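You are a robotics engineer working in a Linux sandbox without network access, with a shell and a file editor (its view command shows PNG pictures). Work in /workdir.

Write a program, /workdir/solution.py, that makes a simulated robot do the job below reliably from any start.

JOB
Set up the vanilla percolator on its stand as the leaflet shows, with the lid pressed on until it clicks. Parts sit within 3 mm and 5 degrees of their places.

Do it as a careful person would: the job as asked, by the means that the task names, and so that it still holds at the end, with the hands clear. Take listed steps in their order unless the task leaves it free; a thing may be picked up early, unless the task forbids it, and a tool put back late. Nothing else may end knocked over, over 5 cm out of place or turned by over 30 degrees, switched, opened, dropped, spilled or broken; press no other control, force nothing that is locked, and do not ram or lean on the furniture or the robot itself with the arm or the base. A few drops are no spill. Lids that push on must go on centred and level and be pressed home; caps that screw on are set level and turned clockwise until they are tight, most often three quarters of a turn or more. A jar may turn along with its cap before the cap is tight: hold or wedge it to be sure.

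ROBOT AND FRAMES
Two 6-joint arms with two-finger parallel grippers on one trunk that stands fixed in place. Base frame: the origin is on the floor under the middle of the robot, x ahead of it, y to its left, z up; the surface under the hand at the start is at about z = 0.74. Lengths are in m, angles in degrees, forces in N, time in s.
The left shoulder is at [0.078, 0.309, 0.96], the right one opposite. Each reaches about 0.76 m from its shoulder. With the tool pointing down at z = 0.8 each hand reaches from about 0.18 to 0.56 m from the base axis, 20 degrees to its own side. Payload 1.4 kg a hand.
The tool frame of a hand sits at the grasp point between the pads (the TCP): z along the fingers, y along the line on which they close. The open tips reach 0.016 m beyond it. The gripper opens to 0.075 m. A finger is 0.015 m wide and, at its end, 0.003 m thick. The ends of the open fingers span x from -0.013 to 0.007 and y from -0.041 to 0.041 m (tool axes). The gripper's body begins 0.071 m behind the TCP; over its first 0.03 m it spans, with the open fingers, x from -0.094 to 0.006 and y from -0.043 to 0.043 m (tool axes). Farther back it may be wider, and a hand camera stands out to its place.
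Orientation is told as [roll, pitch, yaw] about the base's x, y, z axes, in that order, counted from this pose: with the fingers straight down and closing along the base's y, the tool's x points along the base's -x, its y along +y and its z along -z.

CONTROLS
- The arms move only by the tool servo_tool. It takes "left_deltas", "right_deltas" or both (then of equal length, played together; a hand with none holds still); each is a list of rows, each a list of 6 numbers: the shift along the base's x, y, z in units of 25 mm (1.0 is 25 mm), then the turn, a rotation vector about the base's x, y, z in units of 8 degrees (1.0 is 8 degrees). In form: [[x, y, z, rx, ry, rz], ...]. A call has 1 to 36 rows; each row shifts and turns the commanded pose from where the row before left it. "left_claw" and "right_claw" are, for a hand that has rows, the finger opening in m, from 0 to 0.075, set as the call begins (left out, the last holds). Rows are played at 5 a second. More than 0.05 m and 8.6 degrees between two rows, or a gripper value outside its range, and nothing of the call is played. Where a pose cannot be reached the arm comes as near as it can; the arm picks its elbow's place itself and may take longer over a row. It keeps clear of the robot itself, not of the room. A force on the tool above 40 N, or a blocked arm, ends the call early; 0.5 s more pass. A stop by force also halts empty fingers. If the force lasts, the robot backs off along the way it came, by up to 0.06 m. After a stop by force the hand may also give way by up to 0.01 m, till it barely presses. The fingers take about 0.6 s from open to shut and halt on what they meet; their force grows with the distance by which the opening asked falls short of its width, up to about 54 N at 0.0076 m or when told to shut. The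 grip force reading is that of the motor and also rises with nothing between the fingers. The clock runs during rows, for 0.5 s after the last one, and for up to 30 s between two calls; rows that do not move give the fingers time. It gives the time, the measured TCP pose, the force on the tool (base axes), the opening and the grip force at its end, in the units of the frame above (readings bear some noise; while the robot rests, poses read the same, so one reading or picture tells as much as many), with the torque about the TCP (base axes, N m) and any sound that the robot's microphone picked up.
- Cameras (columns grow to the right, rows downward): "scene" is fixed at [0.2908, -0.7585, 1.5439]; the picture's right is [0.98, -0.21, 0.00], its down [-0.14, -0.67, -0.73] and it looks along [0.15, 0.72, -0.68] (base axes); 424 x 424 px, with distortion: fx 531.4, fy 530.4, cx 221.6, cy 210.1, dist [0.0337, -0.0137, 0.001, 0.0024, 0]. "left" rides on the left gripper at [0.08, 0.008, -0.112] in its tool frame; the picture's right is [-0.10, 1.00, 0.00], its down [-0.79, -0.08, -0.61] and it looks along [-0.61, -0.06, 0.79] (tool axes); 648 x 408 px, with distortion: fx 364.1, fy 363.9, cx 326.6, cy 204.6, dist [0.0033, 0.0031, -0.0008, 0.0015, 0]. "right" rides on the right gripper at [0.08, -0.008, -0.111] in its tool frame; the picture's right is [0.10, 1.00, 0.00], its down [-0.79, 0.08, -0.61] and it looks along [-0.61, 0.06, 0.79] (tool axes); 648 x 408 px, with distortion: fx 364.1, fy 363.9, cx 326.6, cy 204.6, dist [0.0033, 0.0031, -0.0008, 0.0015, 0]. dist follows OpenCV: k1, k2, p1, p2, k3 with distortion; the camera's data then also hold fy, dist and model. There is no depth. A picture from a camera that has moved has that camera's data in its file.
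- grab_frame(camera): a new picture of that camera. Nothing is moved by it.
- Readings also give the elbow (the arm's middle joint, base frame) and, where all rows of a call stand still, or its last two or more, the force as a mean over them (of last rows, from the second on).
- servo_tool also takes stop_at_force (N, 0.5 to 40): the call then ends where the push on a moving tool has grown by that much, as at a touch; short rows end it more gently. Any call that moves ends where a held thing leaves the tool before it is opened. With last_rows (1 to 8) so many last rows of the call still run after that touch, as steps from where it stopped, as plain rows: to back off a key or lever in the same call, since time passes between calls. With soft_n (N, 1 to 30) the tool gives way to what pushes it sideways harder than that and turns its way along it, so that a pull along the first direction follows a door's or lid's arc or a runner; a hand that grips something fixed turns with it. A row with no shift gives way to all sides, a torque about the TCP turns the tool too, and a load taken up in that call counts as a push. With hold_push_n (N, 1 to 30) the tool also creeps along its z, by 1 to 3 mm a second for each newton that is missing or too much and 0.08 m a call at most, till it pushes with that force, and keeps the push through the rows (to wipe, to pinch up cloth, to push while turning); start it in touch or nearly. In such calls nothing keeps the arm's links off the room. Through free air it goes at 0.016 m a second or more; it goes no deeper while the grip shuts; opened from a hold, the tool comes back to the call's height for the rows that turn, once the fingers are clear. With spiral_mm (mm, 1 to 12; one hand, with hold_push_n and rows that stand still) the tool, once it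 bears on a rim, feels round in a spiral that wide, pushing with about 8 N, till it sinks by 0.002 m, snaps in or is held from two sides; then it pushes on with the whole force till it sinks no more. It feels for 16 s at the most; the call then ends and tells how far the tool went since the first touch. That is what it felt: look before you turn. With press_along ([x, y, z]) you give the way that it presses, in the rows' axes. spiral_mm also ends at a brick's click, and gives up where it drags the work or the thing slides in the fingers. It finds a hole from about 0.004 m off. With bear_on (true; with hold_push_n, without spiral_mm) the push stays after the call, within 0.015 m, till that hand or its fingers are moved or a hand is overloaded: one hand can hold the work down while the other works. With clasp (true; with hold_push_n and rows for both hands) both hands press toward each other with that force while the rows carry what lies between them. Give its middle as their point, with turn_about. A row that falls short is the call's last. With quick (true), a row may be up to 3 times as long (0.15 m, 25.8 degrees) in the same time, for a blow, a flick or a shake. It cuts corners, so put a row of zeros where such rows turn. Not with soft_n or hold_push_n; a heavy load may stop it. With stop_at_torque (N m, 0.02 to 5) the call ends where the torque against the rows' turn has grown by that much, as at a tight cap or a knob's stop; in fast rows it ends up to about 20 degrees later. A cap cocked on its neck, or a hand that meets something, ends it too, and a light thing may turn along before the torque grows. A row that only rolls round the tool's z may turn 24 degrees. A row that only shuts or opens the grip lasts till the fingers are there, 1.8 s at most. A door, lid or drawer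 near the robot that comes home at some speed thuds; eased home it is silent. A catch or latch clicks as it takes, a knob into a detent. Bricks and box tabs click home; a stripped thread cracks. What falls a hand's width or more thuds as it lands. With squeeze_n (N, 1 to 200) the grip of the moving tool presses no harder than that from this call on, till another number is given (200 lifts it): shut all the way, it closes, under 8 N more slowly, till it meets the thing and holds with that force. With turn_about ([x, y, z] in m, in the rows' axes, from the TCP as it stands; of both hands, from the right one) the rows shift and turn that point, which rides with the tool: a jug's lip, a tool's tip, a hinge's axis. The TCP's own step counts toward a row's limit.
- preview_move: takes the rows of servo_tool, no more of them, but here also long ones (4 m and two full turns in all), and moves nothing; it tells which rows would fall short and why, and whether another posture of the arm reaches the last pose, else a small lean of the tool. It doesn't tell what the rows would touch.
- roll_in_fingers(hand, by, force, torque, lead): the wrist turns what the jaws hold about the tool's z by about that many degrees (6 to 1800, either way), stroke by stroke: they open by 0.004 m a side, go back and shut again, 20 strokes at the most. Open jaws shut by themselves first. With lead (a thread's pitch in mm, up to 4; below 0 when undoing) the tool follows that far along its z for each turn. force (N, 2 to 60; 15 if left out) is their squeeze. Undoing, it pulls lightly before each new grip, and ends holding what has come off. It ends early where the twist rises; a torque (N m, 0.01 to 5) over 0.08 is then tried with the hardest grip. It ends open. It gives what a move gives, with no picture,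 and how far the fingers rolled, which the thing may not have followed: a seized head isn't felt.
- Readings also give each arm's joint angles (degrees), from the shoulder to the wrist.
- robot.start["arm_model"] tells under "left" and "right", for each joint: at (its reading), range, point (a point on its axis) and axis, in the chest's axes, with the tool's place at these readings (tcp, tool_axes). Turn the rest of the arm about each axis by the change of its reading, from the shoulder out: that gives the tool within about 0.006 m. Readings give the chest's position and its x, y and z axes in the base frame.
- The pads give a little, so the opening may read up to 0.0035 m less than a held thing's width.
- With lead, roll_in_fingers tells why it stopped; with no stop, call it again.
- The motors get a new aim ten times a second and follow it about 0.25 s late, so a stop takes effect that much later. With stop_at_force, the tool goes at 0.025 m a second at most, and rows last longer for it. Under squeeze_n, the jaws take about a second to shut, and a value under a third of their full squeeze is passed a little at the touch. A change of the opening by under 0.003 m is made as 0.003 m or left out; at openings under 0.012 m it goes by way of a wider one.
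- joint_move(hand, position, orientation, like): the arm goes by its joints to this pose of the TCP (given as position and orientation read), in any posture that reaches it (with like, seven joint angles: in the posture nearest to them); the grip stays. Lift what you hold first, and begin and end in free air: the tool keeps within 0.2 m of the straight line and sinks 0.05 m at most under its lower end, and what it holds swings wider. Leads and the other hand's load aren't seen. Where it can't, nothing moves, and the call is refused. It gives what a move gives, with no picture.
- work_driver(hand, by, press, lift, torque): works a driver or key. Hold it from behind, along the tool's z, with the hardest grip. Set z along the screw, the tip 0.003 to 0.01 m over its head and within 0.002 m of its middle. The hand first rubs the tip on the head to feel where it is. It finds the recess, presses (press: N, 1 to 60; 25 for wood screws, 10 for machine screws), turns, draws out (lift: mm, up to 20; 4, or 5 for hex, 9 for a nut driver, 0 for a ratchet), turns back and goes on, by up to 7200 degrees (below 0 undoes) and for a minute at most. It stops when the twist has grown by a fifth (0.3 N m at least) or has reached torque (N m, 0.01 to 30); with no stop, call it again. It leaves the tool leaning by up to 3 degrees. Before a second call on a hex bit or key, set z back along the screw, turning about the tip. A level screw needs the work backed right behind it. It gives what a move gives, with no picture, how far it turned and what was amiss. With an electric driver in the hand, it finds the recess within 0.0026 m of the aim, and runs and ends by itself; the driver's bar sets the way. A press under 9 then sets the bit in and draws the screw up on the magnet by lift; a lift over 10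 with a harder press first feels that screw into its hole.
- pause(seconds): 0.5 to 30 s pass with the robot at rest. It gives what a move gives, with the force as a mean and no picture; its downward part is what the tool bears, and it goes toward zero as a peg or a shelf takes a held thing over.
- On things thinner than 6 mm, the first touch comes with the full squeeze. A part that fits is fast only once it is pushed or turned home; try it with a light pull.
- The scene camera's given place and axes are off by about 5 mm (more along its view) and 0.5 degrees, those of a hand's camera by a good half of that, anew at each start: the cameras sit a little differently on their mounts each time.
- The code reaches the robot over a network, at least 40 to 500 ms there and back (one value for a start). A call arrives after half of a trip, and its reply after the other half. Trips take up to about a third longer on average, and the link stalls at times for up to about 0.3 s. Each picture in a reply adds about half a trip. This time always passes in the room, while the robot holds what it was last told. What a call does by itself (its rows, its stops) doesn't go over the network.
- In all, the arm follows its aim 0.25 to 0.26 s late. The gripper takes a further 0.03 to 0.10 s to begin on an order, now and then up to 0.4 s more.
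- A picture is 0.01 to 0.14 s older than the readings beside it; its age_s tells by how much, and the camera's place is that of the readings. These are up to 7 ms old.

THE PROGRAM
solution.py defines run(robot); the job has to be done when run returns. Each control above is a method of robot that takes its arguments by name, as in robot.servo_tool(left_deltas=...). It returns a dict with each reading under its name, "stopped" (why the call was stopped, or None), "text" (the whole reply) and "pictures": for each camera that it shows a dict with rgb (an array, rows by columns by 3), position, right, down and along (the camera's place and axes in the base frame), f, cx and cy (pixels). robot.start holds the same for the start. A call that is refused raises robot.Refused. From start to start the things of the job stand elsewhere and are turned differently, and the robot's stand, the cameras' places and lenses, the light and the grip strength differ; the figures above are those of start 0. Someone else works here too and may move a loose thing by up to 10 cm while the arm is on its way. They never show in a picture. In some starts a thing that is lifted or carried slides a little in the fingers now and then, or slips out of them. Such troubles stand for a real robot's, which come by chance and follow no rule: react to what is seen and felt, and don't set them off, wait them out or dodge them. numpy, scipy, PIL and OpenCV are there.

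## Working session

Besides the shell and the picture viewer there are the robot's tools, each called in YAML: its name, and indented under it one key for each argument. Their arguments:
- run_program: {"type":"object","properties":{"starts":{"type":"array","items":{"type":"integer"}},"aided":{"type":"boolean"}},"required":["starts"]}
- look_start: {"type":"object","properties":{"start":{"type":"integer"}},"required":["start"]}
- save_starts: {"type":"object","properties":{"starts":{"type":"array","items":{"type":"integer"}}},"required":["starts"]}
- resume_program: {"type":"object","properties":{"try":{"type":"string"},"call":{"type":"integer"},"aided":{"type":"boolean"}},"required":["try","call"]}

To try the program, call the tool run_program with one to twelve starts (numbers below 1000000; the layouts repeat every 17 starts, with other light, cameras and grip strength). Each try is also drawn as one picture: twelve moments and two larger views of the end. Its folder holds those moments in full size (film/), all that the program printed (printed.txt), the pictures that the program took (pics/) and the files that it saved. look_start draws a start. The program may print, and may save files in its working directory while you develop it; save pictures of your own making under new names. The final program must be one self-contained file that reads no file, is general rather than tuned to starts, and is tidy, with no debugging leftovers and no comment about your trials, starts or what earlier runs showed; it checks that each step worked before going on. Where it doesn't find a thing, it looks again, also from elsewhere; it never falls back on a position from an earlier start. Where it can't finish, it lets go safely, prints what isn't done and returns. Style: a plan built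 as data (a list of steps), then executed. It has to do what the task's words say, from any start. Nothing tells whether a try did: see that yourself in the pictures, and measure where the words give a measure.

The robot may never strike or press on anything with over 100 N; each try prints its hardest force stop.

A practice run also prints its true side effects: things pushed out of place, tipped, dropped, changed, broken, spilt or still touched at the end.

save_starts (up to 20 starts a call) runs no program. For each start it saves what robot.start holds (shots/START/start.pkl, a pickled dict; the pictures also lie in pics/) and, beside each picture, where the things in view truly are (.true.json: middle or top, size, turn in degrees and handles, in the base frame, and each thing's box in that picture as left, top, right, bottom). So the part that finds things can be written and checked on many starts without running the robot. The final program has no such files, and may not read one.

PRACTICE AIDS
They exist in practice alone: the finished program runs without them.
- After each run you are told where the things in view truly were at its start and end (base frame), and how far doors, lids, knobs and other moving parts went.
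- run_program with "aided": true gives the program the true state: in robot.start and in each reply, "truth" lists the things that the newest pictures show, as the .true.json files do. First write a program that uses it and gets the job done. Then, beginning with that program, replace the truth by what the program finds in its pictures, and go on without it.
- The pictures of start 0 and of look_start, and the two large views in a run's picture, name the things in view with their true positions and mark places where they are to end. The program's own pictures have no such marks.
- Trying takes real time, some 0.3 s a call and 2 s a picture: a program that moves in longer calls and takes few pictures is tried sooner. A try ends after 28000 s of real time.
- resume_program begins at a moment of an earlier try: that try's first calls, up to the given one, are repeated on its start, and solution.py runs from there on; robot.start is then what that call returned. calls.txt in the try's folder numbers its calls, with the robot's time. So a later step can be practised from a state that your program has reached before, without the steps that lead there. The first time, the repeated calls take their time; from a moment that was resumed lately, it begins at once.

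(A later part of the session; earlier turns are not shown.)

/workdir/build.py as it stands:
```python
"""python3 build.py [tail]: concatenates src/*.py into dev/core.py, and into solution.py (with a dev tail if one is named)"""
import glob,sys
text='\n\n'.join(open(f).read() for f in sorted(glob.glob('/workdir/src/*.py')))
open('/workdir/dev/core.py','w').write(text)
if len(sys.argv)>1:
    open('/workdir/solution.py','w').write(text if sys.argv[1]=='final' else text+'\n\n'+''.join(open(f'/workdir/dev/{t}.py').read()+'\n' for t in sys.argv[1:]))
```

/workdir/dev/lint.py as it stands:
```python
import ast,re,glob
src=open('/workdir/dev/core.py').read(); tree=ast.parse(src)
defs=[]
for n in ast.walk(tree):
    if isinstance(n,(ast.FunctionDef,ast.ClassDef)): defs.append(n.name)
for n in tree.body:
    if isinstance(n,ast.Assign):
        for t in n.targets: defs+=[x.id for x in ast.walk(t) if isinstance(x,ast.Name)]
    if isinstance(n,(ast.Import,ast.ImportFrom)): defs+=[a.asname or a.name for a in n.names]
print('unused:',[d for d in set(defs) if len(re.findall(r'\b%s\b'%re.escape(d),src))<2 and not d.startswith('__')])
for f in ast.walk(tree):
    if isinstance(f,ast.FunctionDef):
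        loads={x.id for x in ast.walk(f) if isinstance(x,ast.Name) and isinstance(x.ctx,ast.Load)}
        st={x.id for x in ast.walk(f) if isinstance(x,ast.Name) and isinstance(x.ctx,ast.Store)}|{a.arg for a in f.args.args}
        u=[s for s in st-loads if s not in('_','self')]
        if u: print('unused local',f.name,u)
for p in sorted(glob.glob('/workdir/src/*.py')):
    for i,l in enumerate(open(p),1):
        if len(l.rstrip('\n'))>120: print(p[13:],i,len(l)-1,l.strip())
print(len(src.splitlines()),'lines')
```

resume_program:
  try: "042_start214"
  call: 277
  aided: true

```text
start 214: the program ran to its end; ended at 665 s after 33 calls; force stops 0; side effects: none; picture: runs/043_start214/film.png
truly, at the start (base frame, m): receiving beaker middle [0.489, 0.046, 0.776], turned -90.0 degrees; bridge plate middle [0.59, 0.06, 0.76], turned -90.0 degrees; percolator body middle [0.426, 0.258, 0.767], turned 167.0 degrees; stemmed sieve middle [0.423, -0.306, 0.789], turned -140.0 degrees; vanilla basket middle [0.413, -0.397, 0.78], turned 80.0 degrees; spreader disc middle [0.621, -0.273, 0.754], turned 71.0 degrees; percolator lid middle [0.618, -0.419, 0.776], turned 123.0 degrees; tape dispenser middle [0.3, -0.7, 0.936], turned 90.0 degrees; stapler middle [0.51, -0.71, 0.916], turned 80.0 degrees; stapler arm middle [0.51, -0.709, 0.941], turned to -0.0 degrees (shut 0.0, open 9.0); cheesecloth middle [0.58, 0.359, 0.768], its own corners [[0.564, 0.34, 0.749], [0.523, 0.251, 0.744], [0.556, 0.423, 0.77], [0.62, 0.507, 0.741]], 21% lying open
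truly, at the end (base frame, m): receiving beaker middle [0.511, -0.14, 0.792], turned -85.0 degrees; bridge plate middle [0.51, -0.141, 0.839], turned -90.0 degrees; percolator body middle [0.511, -0.14, 0.859], turned -19.0 degrees; percolator lid middle [0.511, -0.14, 0.922], turned 155.0 degrees; cheesecloth middle [0.58, 0.359, 0.768], its own corners [[0.564, 0.34, 0.749], [0.523, 0.251, 0.744], [0.556, 0.423, 0.77], [0.62, 0.507, 0.741]], 21% lying open; percolator stand middle [0.51, -0.14, 0.799], turned -90.0 degrees; percolator board middle [0.53, -0.14, 0.76], turned -90.0 degrees; tape dispenser middle [0.3, -0.7, 0.936], turned 90.0 degrees; stapler middle [0.51, -0.71, 0.916], turned 80.0 degrees; stapler arm middle [0.51, -0.709, 0.941], turned to -0.0 degrees (shut 0.0, open 9.0)
truly, parts that move: stapler arm turns from 0 (shut) to 9 (open) degrees: -0 at the start, -0 to -0 on the way, -0 at the end
DONE [] 509 2
```

resume_program:
  try: "042_start252"
  call: 374
  aided: true

```text
start 252: the program ran to its end; ended at 853 s after 33 calls; force stops 0; side effects: none; picture: runs/044_start252/film.png
truly, at the start (base frame, m): receiving beaker middle [0.508, 0.057, 0.776], turned -109.0 degrees; bridge plate middle [0.64, 0.06, 0.76], turned -90.0 degrees; percolator body middle [0.523, 0.164, 0.793], turned 24.0 degrees; stemmed sieve middle [0.467, -0.102, 0.789], turned 0.0 degrees; vanilla basket middle [0.53, -0.506, 0.761], turned 162.0 degrees; spreader disc middle [0.704, -0.177, 0.754], turned -124.0 degrees; percolator lid middle [0.533, -0.373, 0.776], turned 92.0 degrees; percolator stand middle [0.56, -0.14, 0.799], turned -90.0 degrees; percolator board middle [0.58, -0.14, 0.76], turned -90.0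 degrees; cheesecloth middle [0.63, 0.359, 0.768], its own corners [[0.614, 0.34, 0.749], [0.573, 0.251, 0.744], [0.606, 0.423, 0.77], [0.67, 0.507, 0.741]], 21% lying open
truly, at the end (base frame, m): receiving beaker middle [0.559, -0.141, 0.792], turned -98.0 degrees; bridge plate middle [0.561, -0.14, 0.839], turned -90.0 degrees; percolator body middle [0.561, -0.141, 0.859], turned -8.0 degrees; percolator lid middle [0.561, -0.141, 0.922], turned 120.0 degrees; tape dispenser middle [0.35, -0.7, 0.936], turned 90.0 degrees; percolator stand middle [0.56, -0.14, 0.799], turned -90.0 degrees; cheesecloth middle [0.63, 0.359, 0.768], its own corners [[0.614, 0.34, 0.749], [0.573, 0.251, 0.744], [0.606, 0.423, 0.77], [0.67, 0.507, 0.741]], 21% lying open; percolator board middle [0.58, -0.14, 0.76], turned -90.0 degrees; stapler middle [0.56, -0.71, 0.916], turned 80.0 degrees
truly, parts that move: stapler arm turns from 0 (shut) to 9 (open) degrees: -0 at the start, -0 to -0 on the way, -0 at the end
DONE [] 721 2
```

resume_program:
  try: "042_start220"
  call: 283
  aided: true

```text
start 220: the program ran to its end; ended at 600 s after 34 calls; force stops 0; side effects: none; picture: runs/045_start220/film.png
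truly, at the start (base frame, m): receiving beaker middle [0.431, 0.073, 0.776], turned 150.0 degrees; bridge plate middle [0.59, 0.11, 0.76], turned -90.0 degrees; percolator body middle [0.499, 0.218, 0.793], turned -142.0 degrees; stemmed sieve middle [0.439, -0.228, 0.789], turned -111.0 degrees; vanilla basket middle [0.445, -0.397, 0.78], turned 47.0 degrees; spreader disc middle [0.605, -0.028, 0.754], turned -99.0 degrees; percolator lid middle [0.626, -0.262, 0.776], turned -144.0 degrees; cheesecloth middle [0.58, 0.409, 0.768], its own corners [[0.564, 0.39, 0.749], [0.523, 0.301, 0.744], [0.556, 0.473, 0.77], [0.62, 0.557, 0.741]], 21% lying open; percolator stand middle [0.51, -0.09, 0.799], turned -90.0 degrees; percolator board middle [0.53, -0.09, 0.76], turned -90.0 degrees
truly, at the end (base frame, m): receiving beaker middle [0.509, -0.09, 0.792], turned 106.0 degrees; bridge plate middle [0.51, -0.09, 0.839], turned -90.0 degrees; percolator body middle [0.511, -0.091, 0.859], turned -172.0 degrees; percolator lid middle [0.511, -0.091, 0.922], turned -122.0 degrees; cheesecloth middle [0.58, 0.409, 0.768], its own corners [[0.564, 0.39, 0.749], [0.523, 0.301, 0.744], [0.556, 0.473, 0.77], [0.62, 0.557, 0.741]], 21% lying open; percolator stand middle [0.51, -0.09, 0.799], turned -90.0 degrees; stapler middle [0.51, -0.66, 0.916], turned 80.0 degrees; stapler arm middle [0.51, -0.659, 0.941], turned to -0.0 degrees (shut 0.0, open 9.0); percolator board middle [0.53, -0.09, 0.76], turned -90.0 degrees
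truly, parts that move: stapler arm turns from 0 (shut) to 9 (open) degrees: -0 at the start, -0 to -0 on the way, -0 at the end
DONE [] 491 2
```

```bash
cd /workdir; for r in $(ls -d runs/* | tail -3); do echo == $r; grep -e "sight_rest\|snap\|=====\|TROUBLE" $r/log.txt | cut -c1-115; done
```

```text
== runs/043_start214
===== press the lid till it clicks
  #6 sight_rest lid q0.81 m[100 107]/[122 122] [ 0.5  0.1 147.4] tilt 0.8 moved [0.7 0.1 0.0] 0.4deg ERR [ -80.8 -2
  #6 sight_rest plate q0.86 m[103 107]/[115 120] [ 0.1 -0.7 86.0] tilt 0.8 moved [ 0.2 -0.3 -0.1] 0.4deg ERR [ -80.
#17 t618 r bear n4 [-11.3 -4.9 205.7] lag [17.9 7.3 62.0] F [-2.6, -0.8, 18.4] w26.9  heard: snap
  #26 sight_rest lid q0.82 m[103 106]/[122 122] [ 0.8 -0.1 146.3] tilt 0.8 moved [ 0.3 -0.2 -1.1] 0.0deg ERR [ -80.
  #26 sight_rest plate q0.86 m[102 107]/[115 120] [ 0.2 -0.7 86.0] tilt 0.8 moved [0.1 0.0 0.0] 0.0deg ERR [ -79.9 
===== check the percolator
  #32 sight_rest lid q0.82 m[101 108]/[122 122] [ 0.8 -0.1 146.3] tilt 0.8 moved [-0.0 0.0 -0.0] 0.1deg ERR [ -80.6
  #32 sight_rest body q0.73 m[85 79]/[107 106] [-0.4 0.3 66.1] tilt 1.1 moved [-0.5 1.2 -0.6] 1.3deg ERR [ -80.6 -2
  #32 sight_rest plate q0.86 m[103 108]/[116 120] [ 0.2 -0.6 86.0] tilt 0.8 moved [-0.0 0.1 -0.0] 0.1deg ERR [ -79.
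== runs/044_start252
===== press the lid till it clicks
  #6 sight_rest lid q0.82 m[103 105]/[121 122] [ 1.5 -0.5 147.4] tilt 0.8 moved [0.0 0.1 0.3] 0.3deg ERR [ -79.9 -2
  #6 sight_rest plate q0.81 m[102 101]/[118 124] [ 0.7 -0.1 86.2] tilt 1.2 moved [ 0.2 0.1 -0.0] 0.5deg ERR [ -79.4
#17 t803 r bear n4 [-11.5 -5.1 203.2] lag [26.4 2.2 61.4] F [-2.0, -0.2, 15.1] w26.8  heard: snap
  #26 sight_rest lid q0.83 m[106 104]/[122 122] [ 1.7 -0.6 146.3] tilt 0.8 moved [ 0.3 -0.1 -1.2] 0.1deg ERR [ -79.
  #26 sight_rest plate q0.81 m[102 102]/[118 123] [ 0.8 -0.1 86.1] tilt 1.1 moved [ 0.1 -0.1 -0.1] 0.1deg ERR [ -80
===== check the percolator
  #32 sight_rest lid q0.81 m[103 103]/[121 122] [ 1.8 -0.6 146.3] tilt 0.9 moved [0.1 0.0 0.0] 0.1deg ERR [ -79.6 -
  #32 sight_rest body q0.65 m[60 51]/[90 71] [ 1.9 -1.2 67.8] tilt 0.9 moved [-0.2 -0.5 1.2] 0.5deg ERR [ -79.0 -19
  #32 sight_rest plate q0.81 m[102 101]/[118 123] [ 0.8 -0.1 86.1] tilt 1.2 moved [-0.0 0.0 -0.0] 0.0deg ERR [ -80.
== runs/045_start220
===== press the lid till it clicks
  #6 sight_rest lid q0.78 m[ 94 104]/[122 122] [ 1.2 -0.5 147.3] tilt 0.9 moved [0.3 0.1 0.4] 0.5deg ERR [ -80.2 -1
  #6 sight_rest plate q0.82 m[ 97 108]/[118 121] [ 0.5 -0.5 86.0] tilt 1.2 moved [ 0.3 0.1 -0.1] 0.2deg ERR [ -79.6
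#18 t555 r bear n4 [-11.9 -6.7 204.7] lag [16.7 10.5 65.2] F [-5.9, -2.5, 16.9] w27.4  heard: snap
  #27 sight_rest lid q0.78 m[ 91 106]/[122 122] [ 1.5 -0.7 146.1] tilt 0.9 moved [ 0.2 -0.2 -1.1] 0.2deg ERR [ -80.
  #27 sight_rest plate q0.83 m[ 95 111]/[118 122] [ 0.6 -0.6 85.9] tilt 1.1 moved [ 0.1 -0.0 -0.1] 0.0deg ERR [ -79
===== check the percolator
  #33 sight_rest lid q0.79 m[ 94 106]/[122 122] [ 1.5 -0.7 146.2] tilt 0.9 moved [ 0.0 -0.0 0.0] 0.1deg ERR [ -79.9
  #33 sight_rest body q0.61 m[55 57]/[96 79] [ 0.3 -1.1 67.5] tilt 1.7 moved [0.5 0.2 0.9] 0.3deg ERR [ -79.6 -199.
  #33 sight_rest plate q0.83 m[ 95 110]/[118 121] [ 0.5 -0.5 86.0] tilt 1.1 moved [-0.1 0.1 0.1] 0.0deg ERR [ -79.6
```

```bash
cd /workdir; rm -f dev/resume.txt; python3 build.py final; cd dev; python3 lint.py; cd ..; sed -n '/^# -* pressing/,$p' solution.py | sed -n 1,135p; grep -n "open(\|pickle\|truth" solution.py; ls runs | tail -3
```

```text
unused: []
unused local edges ['eye']
2468 lines
# ---------------------------------------------------------------- pressing

# The arm is soft, so a command straight down would push at a slant and tip the percolator over.
# Each joint is therefore offset by just what its share of the wanted force takes.
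JOINT_STIFFNESS = np.array([80, 80, 80, 10, 10, 10.0])  # N m per radian
FINGERTIP = np.array([5, 0, 16]) * MM
LID_TOP = 43.4 * MM
LID_HOME = 60.7 * MM  # over the plate: halfway between a lid that lies on its catch and one that is pressed on
PRESS_FORCES = np.arange(4, 33, 4)
PRESS_SLANT = 7 * DEG  # from the fingertips toward the line between the posts, on which the plate can rock
STEERING = 0.5 / MM  # N per m of drift
MOST_DRIFT = 10 * MM


def clicked(sounds):
    return any(word in sound for sound in sounds for word in ("snap", "click"))


def pressing_stance(cell):
    """The hand and the most upright tool pose with which both fingertips rest on the lid, beside its knob."""
    top = point_at(cell.places["lid"], UP * LID_TOP)
    for lean in np.arange(20, 50, 2) * DEG:
        for side in sides_near(cell, top):
            ahead = unit((top - cell.shoulder(side)) * [1, 1, 0])
            tool = tool_pose(top - 12 * MM * ahead, lean, math.atan2(ahead[1], ahead[0])) @ frame(-FINGERTIP)
            if cell.posture(side, np.array([tool, shifted(tool, UP * 22 * MM)]))[1].min() > 4 * DEG:
                return side, tool, ahead
    raise Impasse("no hand reaches the top of the lid")


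def push(cell, side, direction):
    """Pushes with the fingertips, harder step by step, till one step after a click. It steers against their drift."""
    chain, base, touch = cell.chains[side], inverse(cell.calibration.world_from_base()), cell.tool(side)
    angles = chain.solve(cell.reading(side))[0]
    links = chain.links(angles)
    levers = point_at(base @ touch, FINGERTIP) - point_at(links, chain.points)
    give = (np.cross(rotate(links, chain.axes), levers) @ base[:3, :3]).T / JOINT_STIFFNESS
    forces, steering, earlier = [np.zeros(3)], np.zeros(3), len(cell.sounds)

    def bear(force, rows):
        cell.play(side, chain.pose(angles + np.linspace(forces[-1], force, rows + 1)[1:] @ give))
        forces.append(force)

    for size in PRESS_FORCES:
        last = clicked(cell.sounds[earlier:])
        bear(size * direction + steering, 4)
        drift = cell.miss(side, touch, FINGERTIP)[:3] * [1, 1, 0]
        if last or length(drift) > MOST_DRIFT:
            break
        steering += STEERING * unit(drift) * max(0, length(drift) - 1.5 * MM)
    bear(forces[0], 11)


# ---------------------------------------------------------------- the job

ATTEMPTS = 10


def make_way(cell):
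    """Sets forward any part that the growing percolator would put out of reach."""
    empty_hands(cell)
    for index, name in enumerate(SEATS):
        if index and length(middle_of(name, cell.places[name])[:2]) < 0.2:
            with cell.supposing({below: seat_of(cell, below) for below in list(SEATS)[:index]}):
                end = seat_stances(cell, name)
                shut_in = not best_move(Stances(cell, name, cell.places[name]), end, COST_LIMIT / 2)
            if shut_in:
                relay(cell, present_stances(cell, name), end)


def install(cell, name):
    """Puts a part in its seat."""
    if not in_seat(cell, name):
        side = cell.holder(name) or fetch(cell, name)
        hold = cell.holds[side]
        hold.tries += 1
        release = best_release(cell, side, frame(origin(seat_of(cell, name))), SEATS[name])
        if not release or hold.tries > 2:
            set_down(cell, side)
            raise Trouble(f"the {name} needs a new grip")
        Descent(cell, side, release, SEATS[name]).run()
        if not in_seat(cell, name):
            raise Trouble(f"the {name} does not sit right")
    if name not in cell.seated:
        cell.seated.append(name)


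def views_of_stack(cell):
    point = middle_of("body", cell.places["body"]) + UP * 0.02
    views = [view for side in SIDES if (view := look_at(cell, side, point, 0.3, 25 * DEG))]
    if not views:
        raise Trouble("neither hand gets a view of the percolator")
    return views


def lid_home(cell):
    """Whether the lid has clicked and is seen to be right down, for one that springs back clicks as well."""
    views = views_of_stack(cell)
    for name in ("lid", "plate"):
        sight_rest(cell, name, views)
    if not in_seat(cell, "lid"):
        cell.unseat("lid")
        raise Trouble("the lid is out of its seat")
    return clicked(cell.sounds) and origin(cell.places["lid"])[2] - origin(cell.places["plate"])[2] < LID_HOME


def press_lid(cell):
    """Presses the lid down till it clicks."""
    if clicked(cell.sounds) and lid_home(cell):
        return
    side, tool, ahead = pressing_stance(cell)
    cell.park(other(side))
    cell.travel(side, shifted(tool, UP * 22 * MM), 28 * MM)
    try:
        for height, across in ((22 * MM, 2.5 * MM), (5 * MM, 1.5 * MM)):
            cell.glide(side, shifted(tool, UP * height), 4 * MM)
            cell.settle(side, shifted(tool, UP * height), across, point=FINGERTIP)
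        cell.glide(side, shifted(tool, -UP * 3 * MM), 2 * MM)
        push(cell, side, ahead * math.tan(PRESS_SLANT) - UP)
    finally:
        cell.trims[side] = np.zeros(6)
        cell.glide(side, shifted(tool, UP * 25 * MM), 6 * MM)
    if not lid_home(cell):
        raise Trouble("the lid has not clicked home")


def inspect(cell):
    """Looks at the finished percolator from both sides."""
    views = views_of_stack(cell)
    for name in ("lid", "body", "plate"):
        sight_rest(cell, name, views)
        if not in_seat(cell, name):
            raise Impasse(f"the {name} is out of its seat")


043_start214
044_start252
045_start220
```

```bash
cd /workdir; ls; wc solution.py
```

```text
build.py
dev
pics
runs
shots
solution.py
src
start0
tab.py
  2468  14938 119958 solution.py
```

run_program:
  starts: [260,261,262,263,264,265,266,267,268,269,270,271]
  aided: false

```text
start 260: the program ran to its end; ended at 558 s after 311 calls; force stops 0; side effects: none; picture: runs/046_start260/film.png
truly, at the start (base frame, m): receiving beaker middle [0.478, 0.172, 0.776], turned 41.0 degrees; bridge plate middle [0.64, 0.21, 0.76], turned -90.0 degrees; percolator body middle [0.473, 0.284, 0.793], turned -157.0 degrees; stemmed sieve middle [0.457, -0.133, 0.789], turned -42.0 degrees; vanilla basket middle [0.462, -0.263, 0.78], turned 95.0 degrees; percolator lid middle [0.569, -0.295, 0.776], turned -33.0 degrees; percolator stand middle [0.56, 0.01, 0.799], turned -90.0 degrees; tape dispenser middle [0.35, -0.55, 0.936], turned 90.0 degrees; percolator board middle [0.58, 0.01, 0.76], turned -90.0 degrees; cheesecloth middle [0.63, 0.509, 0.768], its own corners [[0.614, 0.49, 0.749], [0.573, 0.401, 0.744], [0.606, 0.573, 0.77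], [0.67, 0.657, 0.741]], 21% lying open
truly, at the end (base frame, m): receiving beaker middle [0.56, 0.009, 0.792], turned -7.0 degrees; bridge plate middle [0.56, 0.01, 0.839], turned -90.0 degrees; percolator body middle [0.561, 0.01, 0.859], turned 180.0 degrees; percolator lid middle [0.561, 0.01, 0.922], turned -2.0 degrees; tape dispenser middle [0.35, -0.55, 0.936], turned 90.0 degrees; stapler middle [0.56, -0.56, 0.916], turned 80.0 degrees; stapler arm middle [0.56, -0.559, 0.941], turned to -0.0 degrees (shut 0.0, open 9.0); cheesecloth middle [0.63, 0.509, 0.768], its own corners [[0.614, 0.49, 0.749], [0.573, 0.401, 0.744], [0.606, 0.573, 0.77], [0.67, 0.657, 0.741]], 21% lying open
truly, parts that move: stapler arm turns from 0 (shut) to 9 (open) degrees: -0 at the start, -0 to -0 on the way, -0 at the end
The percolator is set up.

start 261: the program ran to its end; ended at 551 s after 305 calls; force stops 0; side effects: none; picture: runs/046_start261/film.png
truly, at the start (base frame, m): receiving beaker middle [0.484, 0.055, 0.776], turned 87.0 degrees; bridge plate middle [0.59, 0.06, 0.76], turned -90.0 degrees; percolator body middle [0.398, 0.08, 0.793], turned -126.0 degrees; stemmed sieve middle [0.41, -0.261, 0.789], turned 88.0 degrees; vanilla basket middle [0.495, -0.347, 0.78], turned -178.0 degrees; spreader disc middle [0.538, -0.256, 0.754], turned -176.0 degrees; percolator lid middle [0.59, -0.431, 0.776], turned 77.0 degrees; tape dispenser middle [0.3, -0.7, 0.936], turned 90.0 degrees; cheesecloth middle [0.58, 0.359, 0.768], its own corners [[0.564, 0.34, 0.749], [0.523, 0.251, 0.744], [0.556, 0.423, 0.77], [0.62, 0.507, 0.741]], 21% lying open; stapler middle [0.51, -0.71, 0.916], turned 80.0 degrees; stapler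 arm middle [0.51, -0.709, 0.941], turned to -0.0 degrees (shut 0.0, open 9.0)
truly, at the end (base frame, m): receiving beaker middle [0.511, -0.14, 0.792], turned 74.0 degrees; bridge plate middle [0.511, -0.14, 0.839], turned -90.0 degrees; percolator body middle [0.511, -0.14, 0.859], turned -158.0 degrees; percolator lid middle [0.512, -0.14, 0.922], turned 116.0 degrees; cheesecloth middle [0.58, 0.359, 0.768], its own corners [[0.564, 0.34, 0.749], [0.523, 0.251, 0.744], [0.556, 0.423, 0.77], [0.62, 0.507, 0.741]], 21% lying open; percolator stand middle [0.51, -0.14, 0.799], turned -90.0 degrees; percolator board middle [0.53, -0.14, 0.76], turned -90.0 degrees; tape dispenser middle [0.3, -0.7, 0.936], turned 90.0 degrees; stapler middle [0.51, -0.71, 0.916], turned 80.0 degrees; stapler arm middle [0.51, -0.709, 0.941], turned to -0.0 degrees (shut 0.0, open 9.0)
truly, parts that move: stapler arm turns from 0 (shut) to 9 (open) degrees: -0 at the start, -0 to -0 on the way, -0 at the end
The percolator is set up.

start 262: the program ran to its end; ended at 572 s after 304 calls; force stops 0; side effects: none; picture: runs/046_start262/film.png
truly, at the start (base frame, m): receiving beaker middle [0.527, 0.291, 0.774], turned -125.0 degrees; bridge plate middle [0.59, 0.16, 0.76], turned -90.0 degrees; percolator body middle [0.437, 0.277, 0.793], turned 16.0 degrees; stemmed sieve middle [0.406, -0.139, 0.789], turned 51.0 degrees; vanilla basket middle [0.425, -0.29, 0.78], turned -141.0 degrees; spreader disc middle [0.625, -0.151, 0.754], turned 86.0 degrees; percolator lid middle [0.538, -0.296, 0.776], turned 81.0 degrees; tape dispenser middle [0.3, -0.6, 0.936], turned 90.0 degrees; stapler arm middle [0.51, -0.609, 0.941], turned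 to -0.0 degrees (shut 0.0, open 9.0); stapler middle [0.51, -0.61, 0.916], turned 80.0 degrees; percolator stand middle [0.51, -0.04, 0.799], turned -90.0 degrees; percolator board middle [0.53, -0.04, 0.76], turned -90.0 degrees; packing slip middle [0.37, -0.87, 0.9], turned 90.0 degrees
truly, at the end (base frame, m): receiving beaker middle [0.51, -0.041, 0.792], turned 154.0 degrees; bridge plate middle [0.51, -0.04, 0.839], turned -90.0 degrees; percolator body middle [0.51, -0.04, 0.859], turned -19.0 degrees; percolator lid middle [0.51, -0.04, 0.922], turned 109.0 degrees; tape dispenser middle [0.3, -0.6, 0.936], turned 90.0 degrees; stapler middle [0.51, -0.61, 0.916], turned 80.0 degrees; stapler arm middle [0.51, -0.609, 0.941], turned to -0.0 degrees (shut 0.0, open 9.0); cheesecloth middle [0.58, 0.459, 0.768], its own corners [[0.564, 0.44, 0.749], [0.523, 0.351, 0.744], [0.556, 0.523, 0.77], [0.62, 0.607, 0.741]], 21% lying open; percolator stand middle [0.51, -0.04, 0.799], turned -90.0 degrees; percolator board middle [0.53, -0.04, 0.76], turned -90.0 degrees
truly, parts that move: stapler arm turns from 0 (shut) to 9 (open) degrees: -0 at the start, -0 to -0 on the way, -0 at the end
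The percolator is set up.

start 263: the program ran to its end; ended at 606 s after 288 calls; force stops 0; side effects: none; picture: runs/046_start263/film.png
truly, at the start (base frame, m): receiving beaker middle [0.425, 0.294, 0.773], turned 149.0 degrees; bridge plate middle [0.59, 0.16, 0.76], turned -90.0 degrees; percolator body middle [0.484, 0.089, 0.793], turned -114.0 degrees; stemmed sieve middle [0.41, -0.001, 0.789], turned 95.0 degrees; vanilla basket middle [0.401, -0.283, 0.78], turned -138.0 degrees; spreader disc middle [0.55, -0.155, 0.754], turned -80.0 degrees; percolator lid middle [0.544, -0.224, 0.776], turned 89.0 degrees; tape dispenser middle [0.3, -0.6, 0.936], turned 90.0 degrees; stapler arm middle [0.51, -0.609, 0.941], turned to -0.0 degrees (shut 0.0, open 9.0); stapler middle [0.51, -0.61, 0.916], turned 80.0 degrees; percolator stand middle [0.51, -0.04, 0.799], turned -90.0 degrees; packing slip middle [0.37, -0.87, 0.9], turned 90.0 degrees; percolator board middle [0.53, -0.04, 0.76], turned -90.0 degrees
truly, at the end (base frame, m): receiving beaker middle [0.511, -0.041, 0.792], turned 56.0 degrees; bridge plate middle [0.51, -0.04, 0.839], turned -90.0 degrees; percolator body middle [0.511, -0.041, 0.859], turned -127.0 degrees; percolator lid middle [0.511, -0.041, 0.922], turned 115.0 degrees; tape dispenser middle [0.3, -0.6, 0.936], turned 90.0 degrees; stapler middle [0.51, -0.61, 0.916], turned 80.0 degrees; stapler arm middle [0.51, -0.609, 0.941], turned to -0.0 degrees (shut 0.0, open 9.0); cheesecloth middle [0.58, 0.459, 0.768], its own corners [[0.564, 0.44, 0.749], [0.523, 0.351, 0.744], [0.556, 0.523, 0.77], [0.62, 0.607, 0.741]], 21% lying open; percolator stand middle [0.51, -0.04, 0.799], turned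 -90.0 degrees; percolator board middle [0.53, -0.04, 0.76], turned -90.0 degrees
truly, parts that move: stapler arm turns from 0 (shut) to 9 (open) degrees: -0 at the start, -0 to -0 on the way, -0 at the end
The percolator is set up.

start 264: the program ran to its end; ended at 571 s after 321 calls; force stops 0; side effects: none; picture: runs/046_start264/film.png
truly, at the start (base frame, m): receiving beaker middle [0.482, 0.062, 0.776], turned -166.0 degrees; bridge plate middle [0.59, 0.11, 0.76], turned -90.0 degrees; percolator body middle [0.358, 0.218, 0.785], turned -131.0 degrees; stemmed sieve middle [0.374, -0.087, 0.786], turned -3.0 degrees; vanilla basket middle [0.48, -0.296, 0.78], turned -19.0 degrees; spreader disc middle [0.612, -0.205, 0.754], turned -15.0 degrees; percolator lid middle [0.608, -0.364, 0.776], turned 73.0 degrees; tape dispenser middle [0.3, -0.65, 0.936], turned 90.0 degrees; stapler middle [0.51, -0.66, 0.916], turned 80.0 degrees; stapler arm middle [0.51, -0.659, 0.941], turned to -0.0 degrees (shut 0.0, open 9.0); cheesecloth middle [0.58, 0.409, 0.768], its own corners [[0.564, 0.39, 0.749], [0.523, 0.301, 0.744], [0.556, 0.473, 0.77], [0.62, 0.557, 0.741]], 21% lying open; packing slip middle [0.37, -0.92, 0.9], turned 90.0 degrees
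truly, at the end (base frame, m): receiving beaker middle [0.511, -0.089, 0.792], turned 129.0 degrees; bridge plate middle [0.511, -0.09, 0.839], turned -90.0 degrees; percolator body middle [0.511, -0.089, 0.859], turned 153.0 degrees; percolator lid middle [0.511, -0.089, 0.922], turned 112.0 degrees; tape dispenser middle [0.3, -0.65, 0.936], turned 90.0 degrees; cheesecloth middle [0.58, 0.409, 0.768], its own corners [[0.564, 0.39, 0.749], [0.523, 0.301, 0.744], [0.556, 0.473, 0.77], [0.62, 0.557, 0.741]], 21% lying open; percolator stand middle [0.51, -0.09, 0.799], turned -90.0 degrees; stapler middle [0.51, -0.66, 0.916], turned 80.0 degrees; stapler arm middle [0.51, -0.659, 0.941], turned to -0.0 degrees (shut 0.0, open 9.0); percolator board middle [0.53, -0.09, 0.76], turned -90.0 degrees
truly, parts that move: stapler arm turns from 0 (shut) to 9 (open) degrees: -0 at the start, -0 to -0 on the way, -0 at the end
Trying to stand the beaker in the ring: the beaker has been moved.
Trying to slide the basket over the stem: the basket slipped out of the fingers.
The percolator is set up.

start 265: the program ran to its end; ended at 670 s after 329 calls; force stops 0; side effects: none; picture: runs/046_start265/film.png
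truly, at the start (base frame, m): receiving beaker middle [0.489, 0.046, 0.776], turned -90.0 degrees; bridge plate middle [0.59, 0.06, 0.76], turned -90.0 degrees; percolator body middle [0.426, 0.258, 0.767], turned 167.0 degrees; stemmed sieve middle [0.423, -0.306, 0.789], turned -140.0 degrees; vanilla basket middle [0.413, -0.397, 0.78], turned 80.0 degrees; spreader disc middle [0.621, -0.273, 0.754], turned 71.0 degrees; percolator lid middle [0.618, -0.419, 0.776], turned 123.0 degrees; tape dispenser middle [0.3, -0.7, 0.936], turned 90.0 degrees; cheesecloth middle [0.58, 0.359, 0.768], its own corners [[0.564, 0.34, 0.749], [0.523, 0.251, 0.744], [0.556, 0.423, 0.77], [0.62, 0.507, 0.741]], 21% lying open; stapler middle [0.51, -0.71, 0.916], turned 80.0 degrees; stapler arm middle [0.51, -0.709, 0.941], turned to -0.0 degrees (shut 0.0, open 9.0)
truly, at the end (base frame, m): receiving beaker middle [0.51, -0.14, 0.792], turned -132.0 degrees; bridge plate middle [0.51, -0.139, 0.839], turned -90.0 degrees; percolator body middle [0.51, -0.139, 0.859], turned -21.0 degrees; percolator lid middle [0.51, -0.139, 0.922], turned 162.0 degrees; cheesecloth middle [0.58, 0.359, 0.768], its own corners [[0.564, 0.34, 0.749], [0.523, 0.251, 0.744], [0.556, 0.423, 0.77], [0.62, 0.507, 0.741]], 21% lying open; percolator stand middle [0.51, -0.14, 0.799], turned -90.0 degrees; tape dispenser middle [0.3, -0.7, 0.936], turned 90.0 degrees; percolator board middle [0.53, -0.14, 0.76], turned -90.0 degrees; stapler middle [0.51, -0.71, 0.916], turned 80.0 degrees; stapler arm middle [0.51, -0.709, 0.941], turned to -0.0 degrees (shut 0.0, open 9.0)
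truly, parts that move: stapler arm turns from 0 (shut) to 9 (open) degrees: -0 at the start, -0 to -0 on the way, -0 at the end
Trying to put the spreader disc on the stem: the disc has been moved.
The percolator is set up.

start 266: the program ran to its end; ended at 603 s after 319 calls; force stops 0; side effects: none; picture: runs/046_start266/film.png
truly, at the start (base frame, m): receiving beaker middle [0.528, 0.245, 0.773], turned 101.0 degrees; bridge plate middle [0.59, 0.11, 0.76], turned -90.0 degrees; percolator body middle [0.407, 0.095, 0.793], turned 179.0 degrees; stemmed sieve middle [0.374, -0.124, 0.786], turned 15.0 degrees; vanilla basket middle [0.413, -0.407, 0.78], turned 41.0 degrees; spreader disc middle [0.637, -0.1, 0.754], turned -178.0 degrees; percolator lid middle [0.6, -0.31, 0.776], turned 2.0 degrees; percolator stand middle [0.51, -0.09, 0.799], turned -90.0 degrees; percolator board middle [0.53, -0.09, 0.76], turned -90.0 degrees; cheesecloth middle [0.58, 0.409, 0.768], its own corners [[0.564, 0.39, 0.749], [0.523, 0.301, 0.744], [0.556, 0.473, 0.77], [0.62, 0.557, 0.741]], 21% lying open; tape dispenser middle [0.3, -0.65, 0.936], turned 90.0 degrees; stapler middle [0.51, -0.66, 0.916], turned 80.0 degrees
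truly, at the end (base frame, m): receiving beaker middle [0.51, -0.091, 0.792], turned 26.0 degrees; bridge plate middle [0.511, -0.09, 0.839], turned -90.0 degrees; percolator body middle [0.511, -0.089, 0.859], turned 153.0 degrees; percolator lid middle [0.511, -0.089, 0.922], turned 22.0 degrees; tape dispenser middle [0.3, -0.65, 0.936], turned 90.0 degrees; cheesecloth middle [0.58, 0.409, 0.768], its own corners [[0.564, 0.39, 0.749], [0.523, 0.301, 0.744], [0.556, 0.473, 0.77], [0.62, 0.557, 0.741]], 21% lying open; percolator stand middle [0.51, -0.09, 0.799], turned -90.0 degrees; stapler middle [0.51, -0.66, 0.916], turned 80.0 degrees; stapler arm middle [0.51, -0.659, 0.941], turned to -0.0 degrees (shut 0.0, open 9.0); percolator board middle [0.53, -0.09, 0.76], turned -90.0 degrees
truly, parts that move: stapler arm turns from 0 (shut) to 9 (open) degrees: -0 at the start, -0 to -0 on the way, -0 at the end
Trying to put the bridge plate on the pins: the plate slipped out of the fingers.
The percolator is set up.

start 267: the program ran to its end; ended at 589 s after 279 calls; force stops 0; side effects: none; picture: runs/046_start267/film.png
truly, at the start (base frame, m): receiving beaker middle [0.375, -0.003, 0.773], turned 139.0 degrees; bridge plate middle [0.59, 0.06, 0.76], turned -90.0 degrees; percolator body middle [0.404, 0.112, 0.793], turned -115.0 degrees; stemmed sieve middle [0.366, -0.22, 0.781], turned 121.0 degrees; vanilla basket middle [0.46, -0.352, 0.78], turned -114.0 degrees; spreader disc middle [0.531, -0.254, 0.754], turned 9.0 degrees; percolator lid middle [0.604, -0.373, 0.776], turned -147.0 degrees; percolator stand middle [0.51, -0.14, 0.799], turned -90.0 degrees; percolator board middle [0.53, -0.14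, 0.76], turned -90.0 degrees; cheesecloth middle [0.58, 0.359, 0.768], its own corners [[0.564, 0.34, 0.749], [0.523, 0.251, 0.744], [0.556, 0.423, 0.77], [0.62, 0.507, 0.741]], 21% lying open; tape dispenser middle [0.3, -0.7, 0.936], turned 90.0 degrees
truly, at the end (base frame, m): receiving beaker middle [0.511, -0.14, 0.792], turned 133.0 degrees; bridge plate middle [0.511, -0.14, 0.839], turned -90.0 degrees; percolator body middle [0.511, -0.141, 0.859], turned -151.0 degrees; percolator lid middle [0.511, -0.141, 0.922], turned -116.0 degrees; cheesecloth middle [0.58, 0.359, 0.768], its own corners [[0.564, 0.34, 0.749], [0.523, 0.251, 0.744], [0.556, 0.423, 0.77], [0.62, 0.507, 0.741]], 21% lying open; percolator stand middle [0.51, -0.14, 0.799], turned -90.0 degrees; percolator board middle [0.53, -0.14, 0.76], turned -90.0 degrees; tape dispenser middle [0.3, -0.7, 0.936], turned 90.0 degrees; stapler middle [0.51, -0.71, 0.916], turned 80.0 degrees; stapler arm middle [0.51, -0.709, 0.941], turned to -0.0 degrees (shut 0.0, open 9.0)
truly, parts that move: stapler arm turns from 0 (shut) to 9 (open) degrees: -0 at the start, -0 to -0 on the way, -0 at the end
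The percolator is set up.

start 268: the program ran to its end; ended at 683 s after 329 calls; force stops 0; side effects: none; picture: runs/046_start268/film.png
truly, at the start (base frame, m): receiving beaker middle [0.456, 0.294, 0.773], turned -32.0 degrees; bridge plate middle [0.59, 0.16, 0.76], turned -90.0 degrees; percolator body middle [0.445, 0.136, 0.793], turned -57.0 degrees; stemmed sieve middle [0.407, 0.044, 0.789], turned 153.0 degrees; vanilla basket middle [0.434, -0.404, 0.761], turned -4.0 degrees; spreader disc middle [0.507, -0.162, 0.754], turned -116.0 degrees; percolator lid middle [0.601, -0.326, 0.776], turned -159.0 degrees; cheesecloth middle [0.58, 0.459, 0.768], its own corners [[0.564, 0.44, 0.749], [0.523, 0.351, 0.744], [0.556, 0.523, 0.77], [0.62, 0.607, 0.741]], 21% lying open; percolator stand middle [0.51, -0.04, 0.799], turned -90.0 degrees; percolator board middle [0.53, -0.04, 0.76], turned -90.0 degrees; tape dispenser middle [0.3, -0.6, 0.936], turned 90.0 degrees
truly, at the end (base frame, m): receiving beaker middle [0.51, -0.039, 0.792], turned -107.0 degrees; bridge plate middle [0.51, -0.04, 0.839], turned -90.0 degrees; percolator body middle [0.511, -0.041, 0.859], turned -63.0 degrees; percolator lid middle [0.511, -0.041, 0.922], turned -129.0 degrees; tape dispenser middle [0.3, -0.6, 0.936], turned 90.0 degrees; stapler middle [0.51, -0.61, 0.916], turned 80.0 degrees; stapler arm middle [0.51, -0.609, 0.941], turned to -0.0 degrees (shut 0.0, open 9.0); cheesecloth middle [0.58, 0.459, 0.768], its own corners [[0.564, 0.44, 0.749], [0.523, 0.351, 0.744], [0.556, 0.523, 0.77], [0.62, 0.607, 0.741]], 21% lying open; percolator stand middle [0.51, -0.04, 0.799], turned -90.0 degrees; percolator board middle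 [0.53, -0.04, 0.76], turned -90.0 degrees
truly, parts that move: stapler arm turns from 0 (shut) to 9 (open) degrees: -0 at the start, -0 to -0 on the way, -0 at the end
The percolator is set up.

start 269: the program ran to its end; ended at 901 s after 431 calls; force stops 0; side effects: none; picture: runs/046_start269/film.png
truly, at the start (base frame, m): receiving beaker middle [0.508, 0.057, 0.776], turned -109.0 degrees; bridge plate middle [0.64, 0.06, 0.76], turned -90.0 degrees; percolator body middle [0.523, 0.164, 0.793], turned 24.0 degrees; stemmed sieve middle [0.467, -0.102, 0.789], turned 0.0 degrees; vanilla basket middle [0.53, -0.506, 0.761], turned 162.0 degrees; spreader disc middle [0.704, -0.177, 0.754], turned -124.0 degrees; percolator lid middle [0.533, -0.373, 0.776], turned 92.0 degrees; percolator stand middle [0.56, -0.14, 0.799], turned -90.0 degrees; percolator board middle [0.58, -0.14, 0.76], turned -90.0 degrees; cheesecloth middle [0.63, 0.359, 0.768], its own corners [[0.614, 0.34, 0.749], [0.573, 0.251, 0.744], [0.606, 0.423, 0.77], [0.67, 0.507, 0.741]], 21% lying open; tape dispenser middle [0.35, -0.7, 0.936], turned 90.0 degrees
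truly, at the end (base frame, m): receiving beaker middle [0.561, -0.139, 0.792], turned -99.0 degrees; bridge plate middle [0.561, -0.14, 0.839], turned -90.0 degrees; percolator body middle [0.561, -0.141, 0.859], turned -27.0 degrees; percolator lid middle [0.561, -0.141, 0.922], turned 120.0 degrees; percolator stand middle [0.56, -0.14, 0.799], turned -90.0 degrees; cheesecloth middle [0.63, 0.359, 0.768], its own corners [[0.614, 0.34, 0.749], [0.573, 0.251, 0.744], [0.606, 0.423, 0.77], [0.67, 0.507, 0.741]], 21% lying open; tape dispenser middle [0.35, -0.7, 0.936], turned 90.0 degrees; percolator board middle [0.58, -0.14, 0.76], turned -90.0 degrees
truly, parts that move: stapler arm turns from 0 (shut) to 9 (open) degrees: -0 at the start, -0 to -0 on the way, -0 at the end
Trying to slide the basket over the stem: the basket does not sit right.
The percolator is set up.

start 270: the program ran to its end; ended at 604 s after 309 calls; force stops 0; side effects: none; picture: runs/046_start270/film.png
truly, at the start (base frame, m): receiving beaker middle [0.438, 0.068, 0.776], turned 76.0 degrees; bridge plate middle [0.59, 0.11, 0.76], turned -90.0 degrees; percolator body middle [0.406, 0.193, 0.793], turned -173.0 degrees; stemmed sieve middle [0.477, -0.21, 0.789], turned 76.0 degrees; vanilla basket middle [0.515, -0.288, 0.78], turned 5.0 degrees; spreader disc middle [0.656, -0.155, 0.754], turned -95.0 degrees; percolator lid middle [0.44, -0.428, 0.774], turned -171.0 degrees; percolator stand middle [0.51, -0.09, 0.799], turned -90.0 degrees; percolator board middle [0.53, -0.09, 0.76], turned -90.0 degrees; cheesecloth middle [0.58, 0.409, 0.768], its own corners [[0.564, 0.39, 0.749], [0.523, 0.301, 0.744], [0.556, 0.473, 0.77],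 [0.62, 0.557, 0.741]], 21% lying open; tape dispenser middle [0.3, -0.65, 0.936], turned 90.0 degrees
truly, at the end (base frame, m): receiving beaker middle [0.51, -0.09, 0.792], turned 38.0 degrees; bridge plate middle [0.51, -0.091, 0.839], turned -90.0 degrees; percolator body middle [0.51, -0.09, 0.859], turned 162.0 degrees; percolator lid middle [0.51, -0.09, 0.922], turned -111.0 degrees; tape dispenser middle [0.3, -0.65, 0.936], turned 90.0 degrees; cheesecloth middle [0.58, 0.409, 0.768], its own corners [[0.564, 0.39, 0.749], [0.523, 0.301, 0.744], [0.556, 0.473, 0.77], [0.62, 0.557, 0.741]], 21% lying open; percolator stand middle [0.51, -0.09, 0.799], turned -90.0 degrees; stapler middle [0.51, -0.66, 0.916], turned 80.0 degrees; percolator board middle [0.53, -0.09, 0.76], turned -90.0 degrees; stapler arm middle [0.51, -0.659, 0.941], turned to -0.0 degrees (shut 0.0, open 9.0)
truly, parts that move: stapler arm turns from 0 (shut) to 9 (open) degrees: -0 at the start, -0 to -0 on the way, -0 at the end
The percolator is set up.

start 271: the program ran to its end; ended at 545 s after 322 calls; force stops 0; side effects: none; picture: runs/046_start271/film.png
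truly, at the start (base frame, m): receiving beaker middle [0.431, 0.073, 0.776], turned 150.0 degrees; bridge plate middle [0.59, 0.11, 0.76], turned -90.0 degrees; percolator body middle [0.499, 0.218, 0.793], turned -142.0 degrees; stemmed sieve middle [0.439, -0.228, 0.789], turned -111.0 degrees; vanilla basket middle [0.445, -0.397, 0.78], turned 47.0 degrees; spreader disc middle [0.605, -0.028, 0.754], turned -99.0 degrees; percolator lid middle [0.626, -0.262, 0.776], turned -144.0 degrees; percolator stand middle [0.51, -0.09, 0.799], turned -90.0 degrees; cheesecloth middle [0.58, 0.409, 0.768], its own corners [[0.564, 0.39, 0.749], [0.523, 0.301, 0.744], [0.556, 0.473, 0.77], [0.62, 0.557, 0.741]], 21% lying open; percolator board middle [0.53, -0.09, 0.76], turned -90.0 degrees; stapler middle [0.51, -0.66, 0.916], turned 80.0 degrees; stapler arm middle [0.51, -0.659, 0.941], turned to -0.0 degrees (shut 0.0, open 9.0)
truly, at the end (base frame, m): receiving beaker middle [0.51, -0.09, 0.792], turned 111.0 degrees; bridge plate middle [0.511, -0.09, 0.839], turned -90.0 degrees; percolator body middle [0.511, -0.091, 0.859], turned -172.0 degrees; percolator lid middle [0.511, -0.091, 0.922], turned -131.0 degrees; cheesecloth middle [0.58, 0.409, 0.768], its own corners [[0.564, 0.39, 0.749], [0.523, 0.301, 0.744], [0.556, 0.473, 0.77], [0.62, 0.557, 0.741]], 21% lying open; percolator stand middle [0.51, -0.09, 0.799], turned -90.0 degrees; stapler middle [0.51, -0.66, 0.916], turned 80.0 degrees; percolator board middle [0.53, -0.09, 0.76], turned -90.0 degrees; stapler arm middle [0.51, -0.659, 0.941], turned to -0.0 degrees (shut 0.0, open 9.0)
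truly, parts that move: stapler arm turns from 0 (shut) to 9 (open) degrees: -0 at the start, -0 to -0 on the way, -0 at the end
Trying to stand the beaker in the ring: the beaker has been moved.
The percolator is set up.
```

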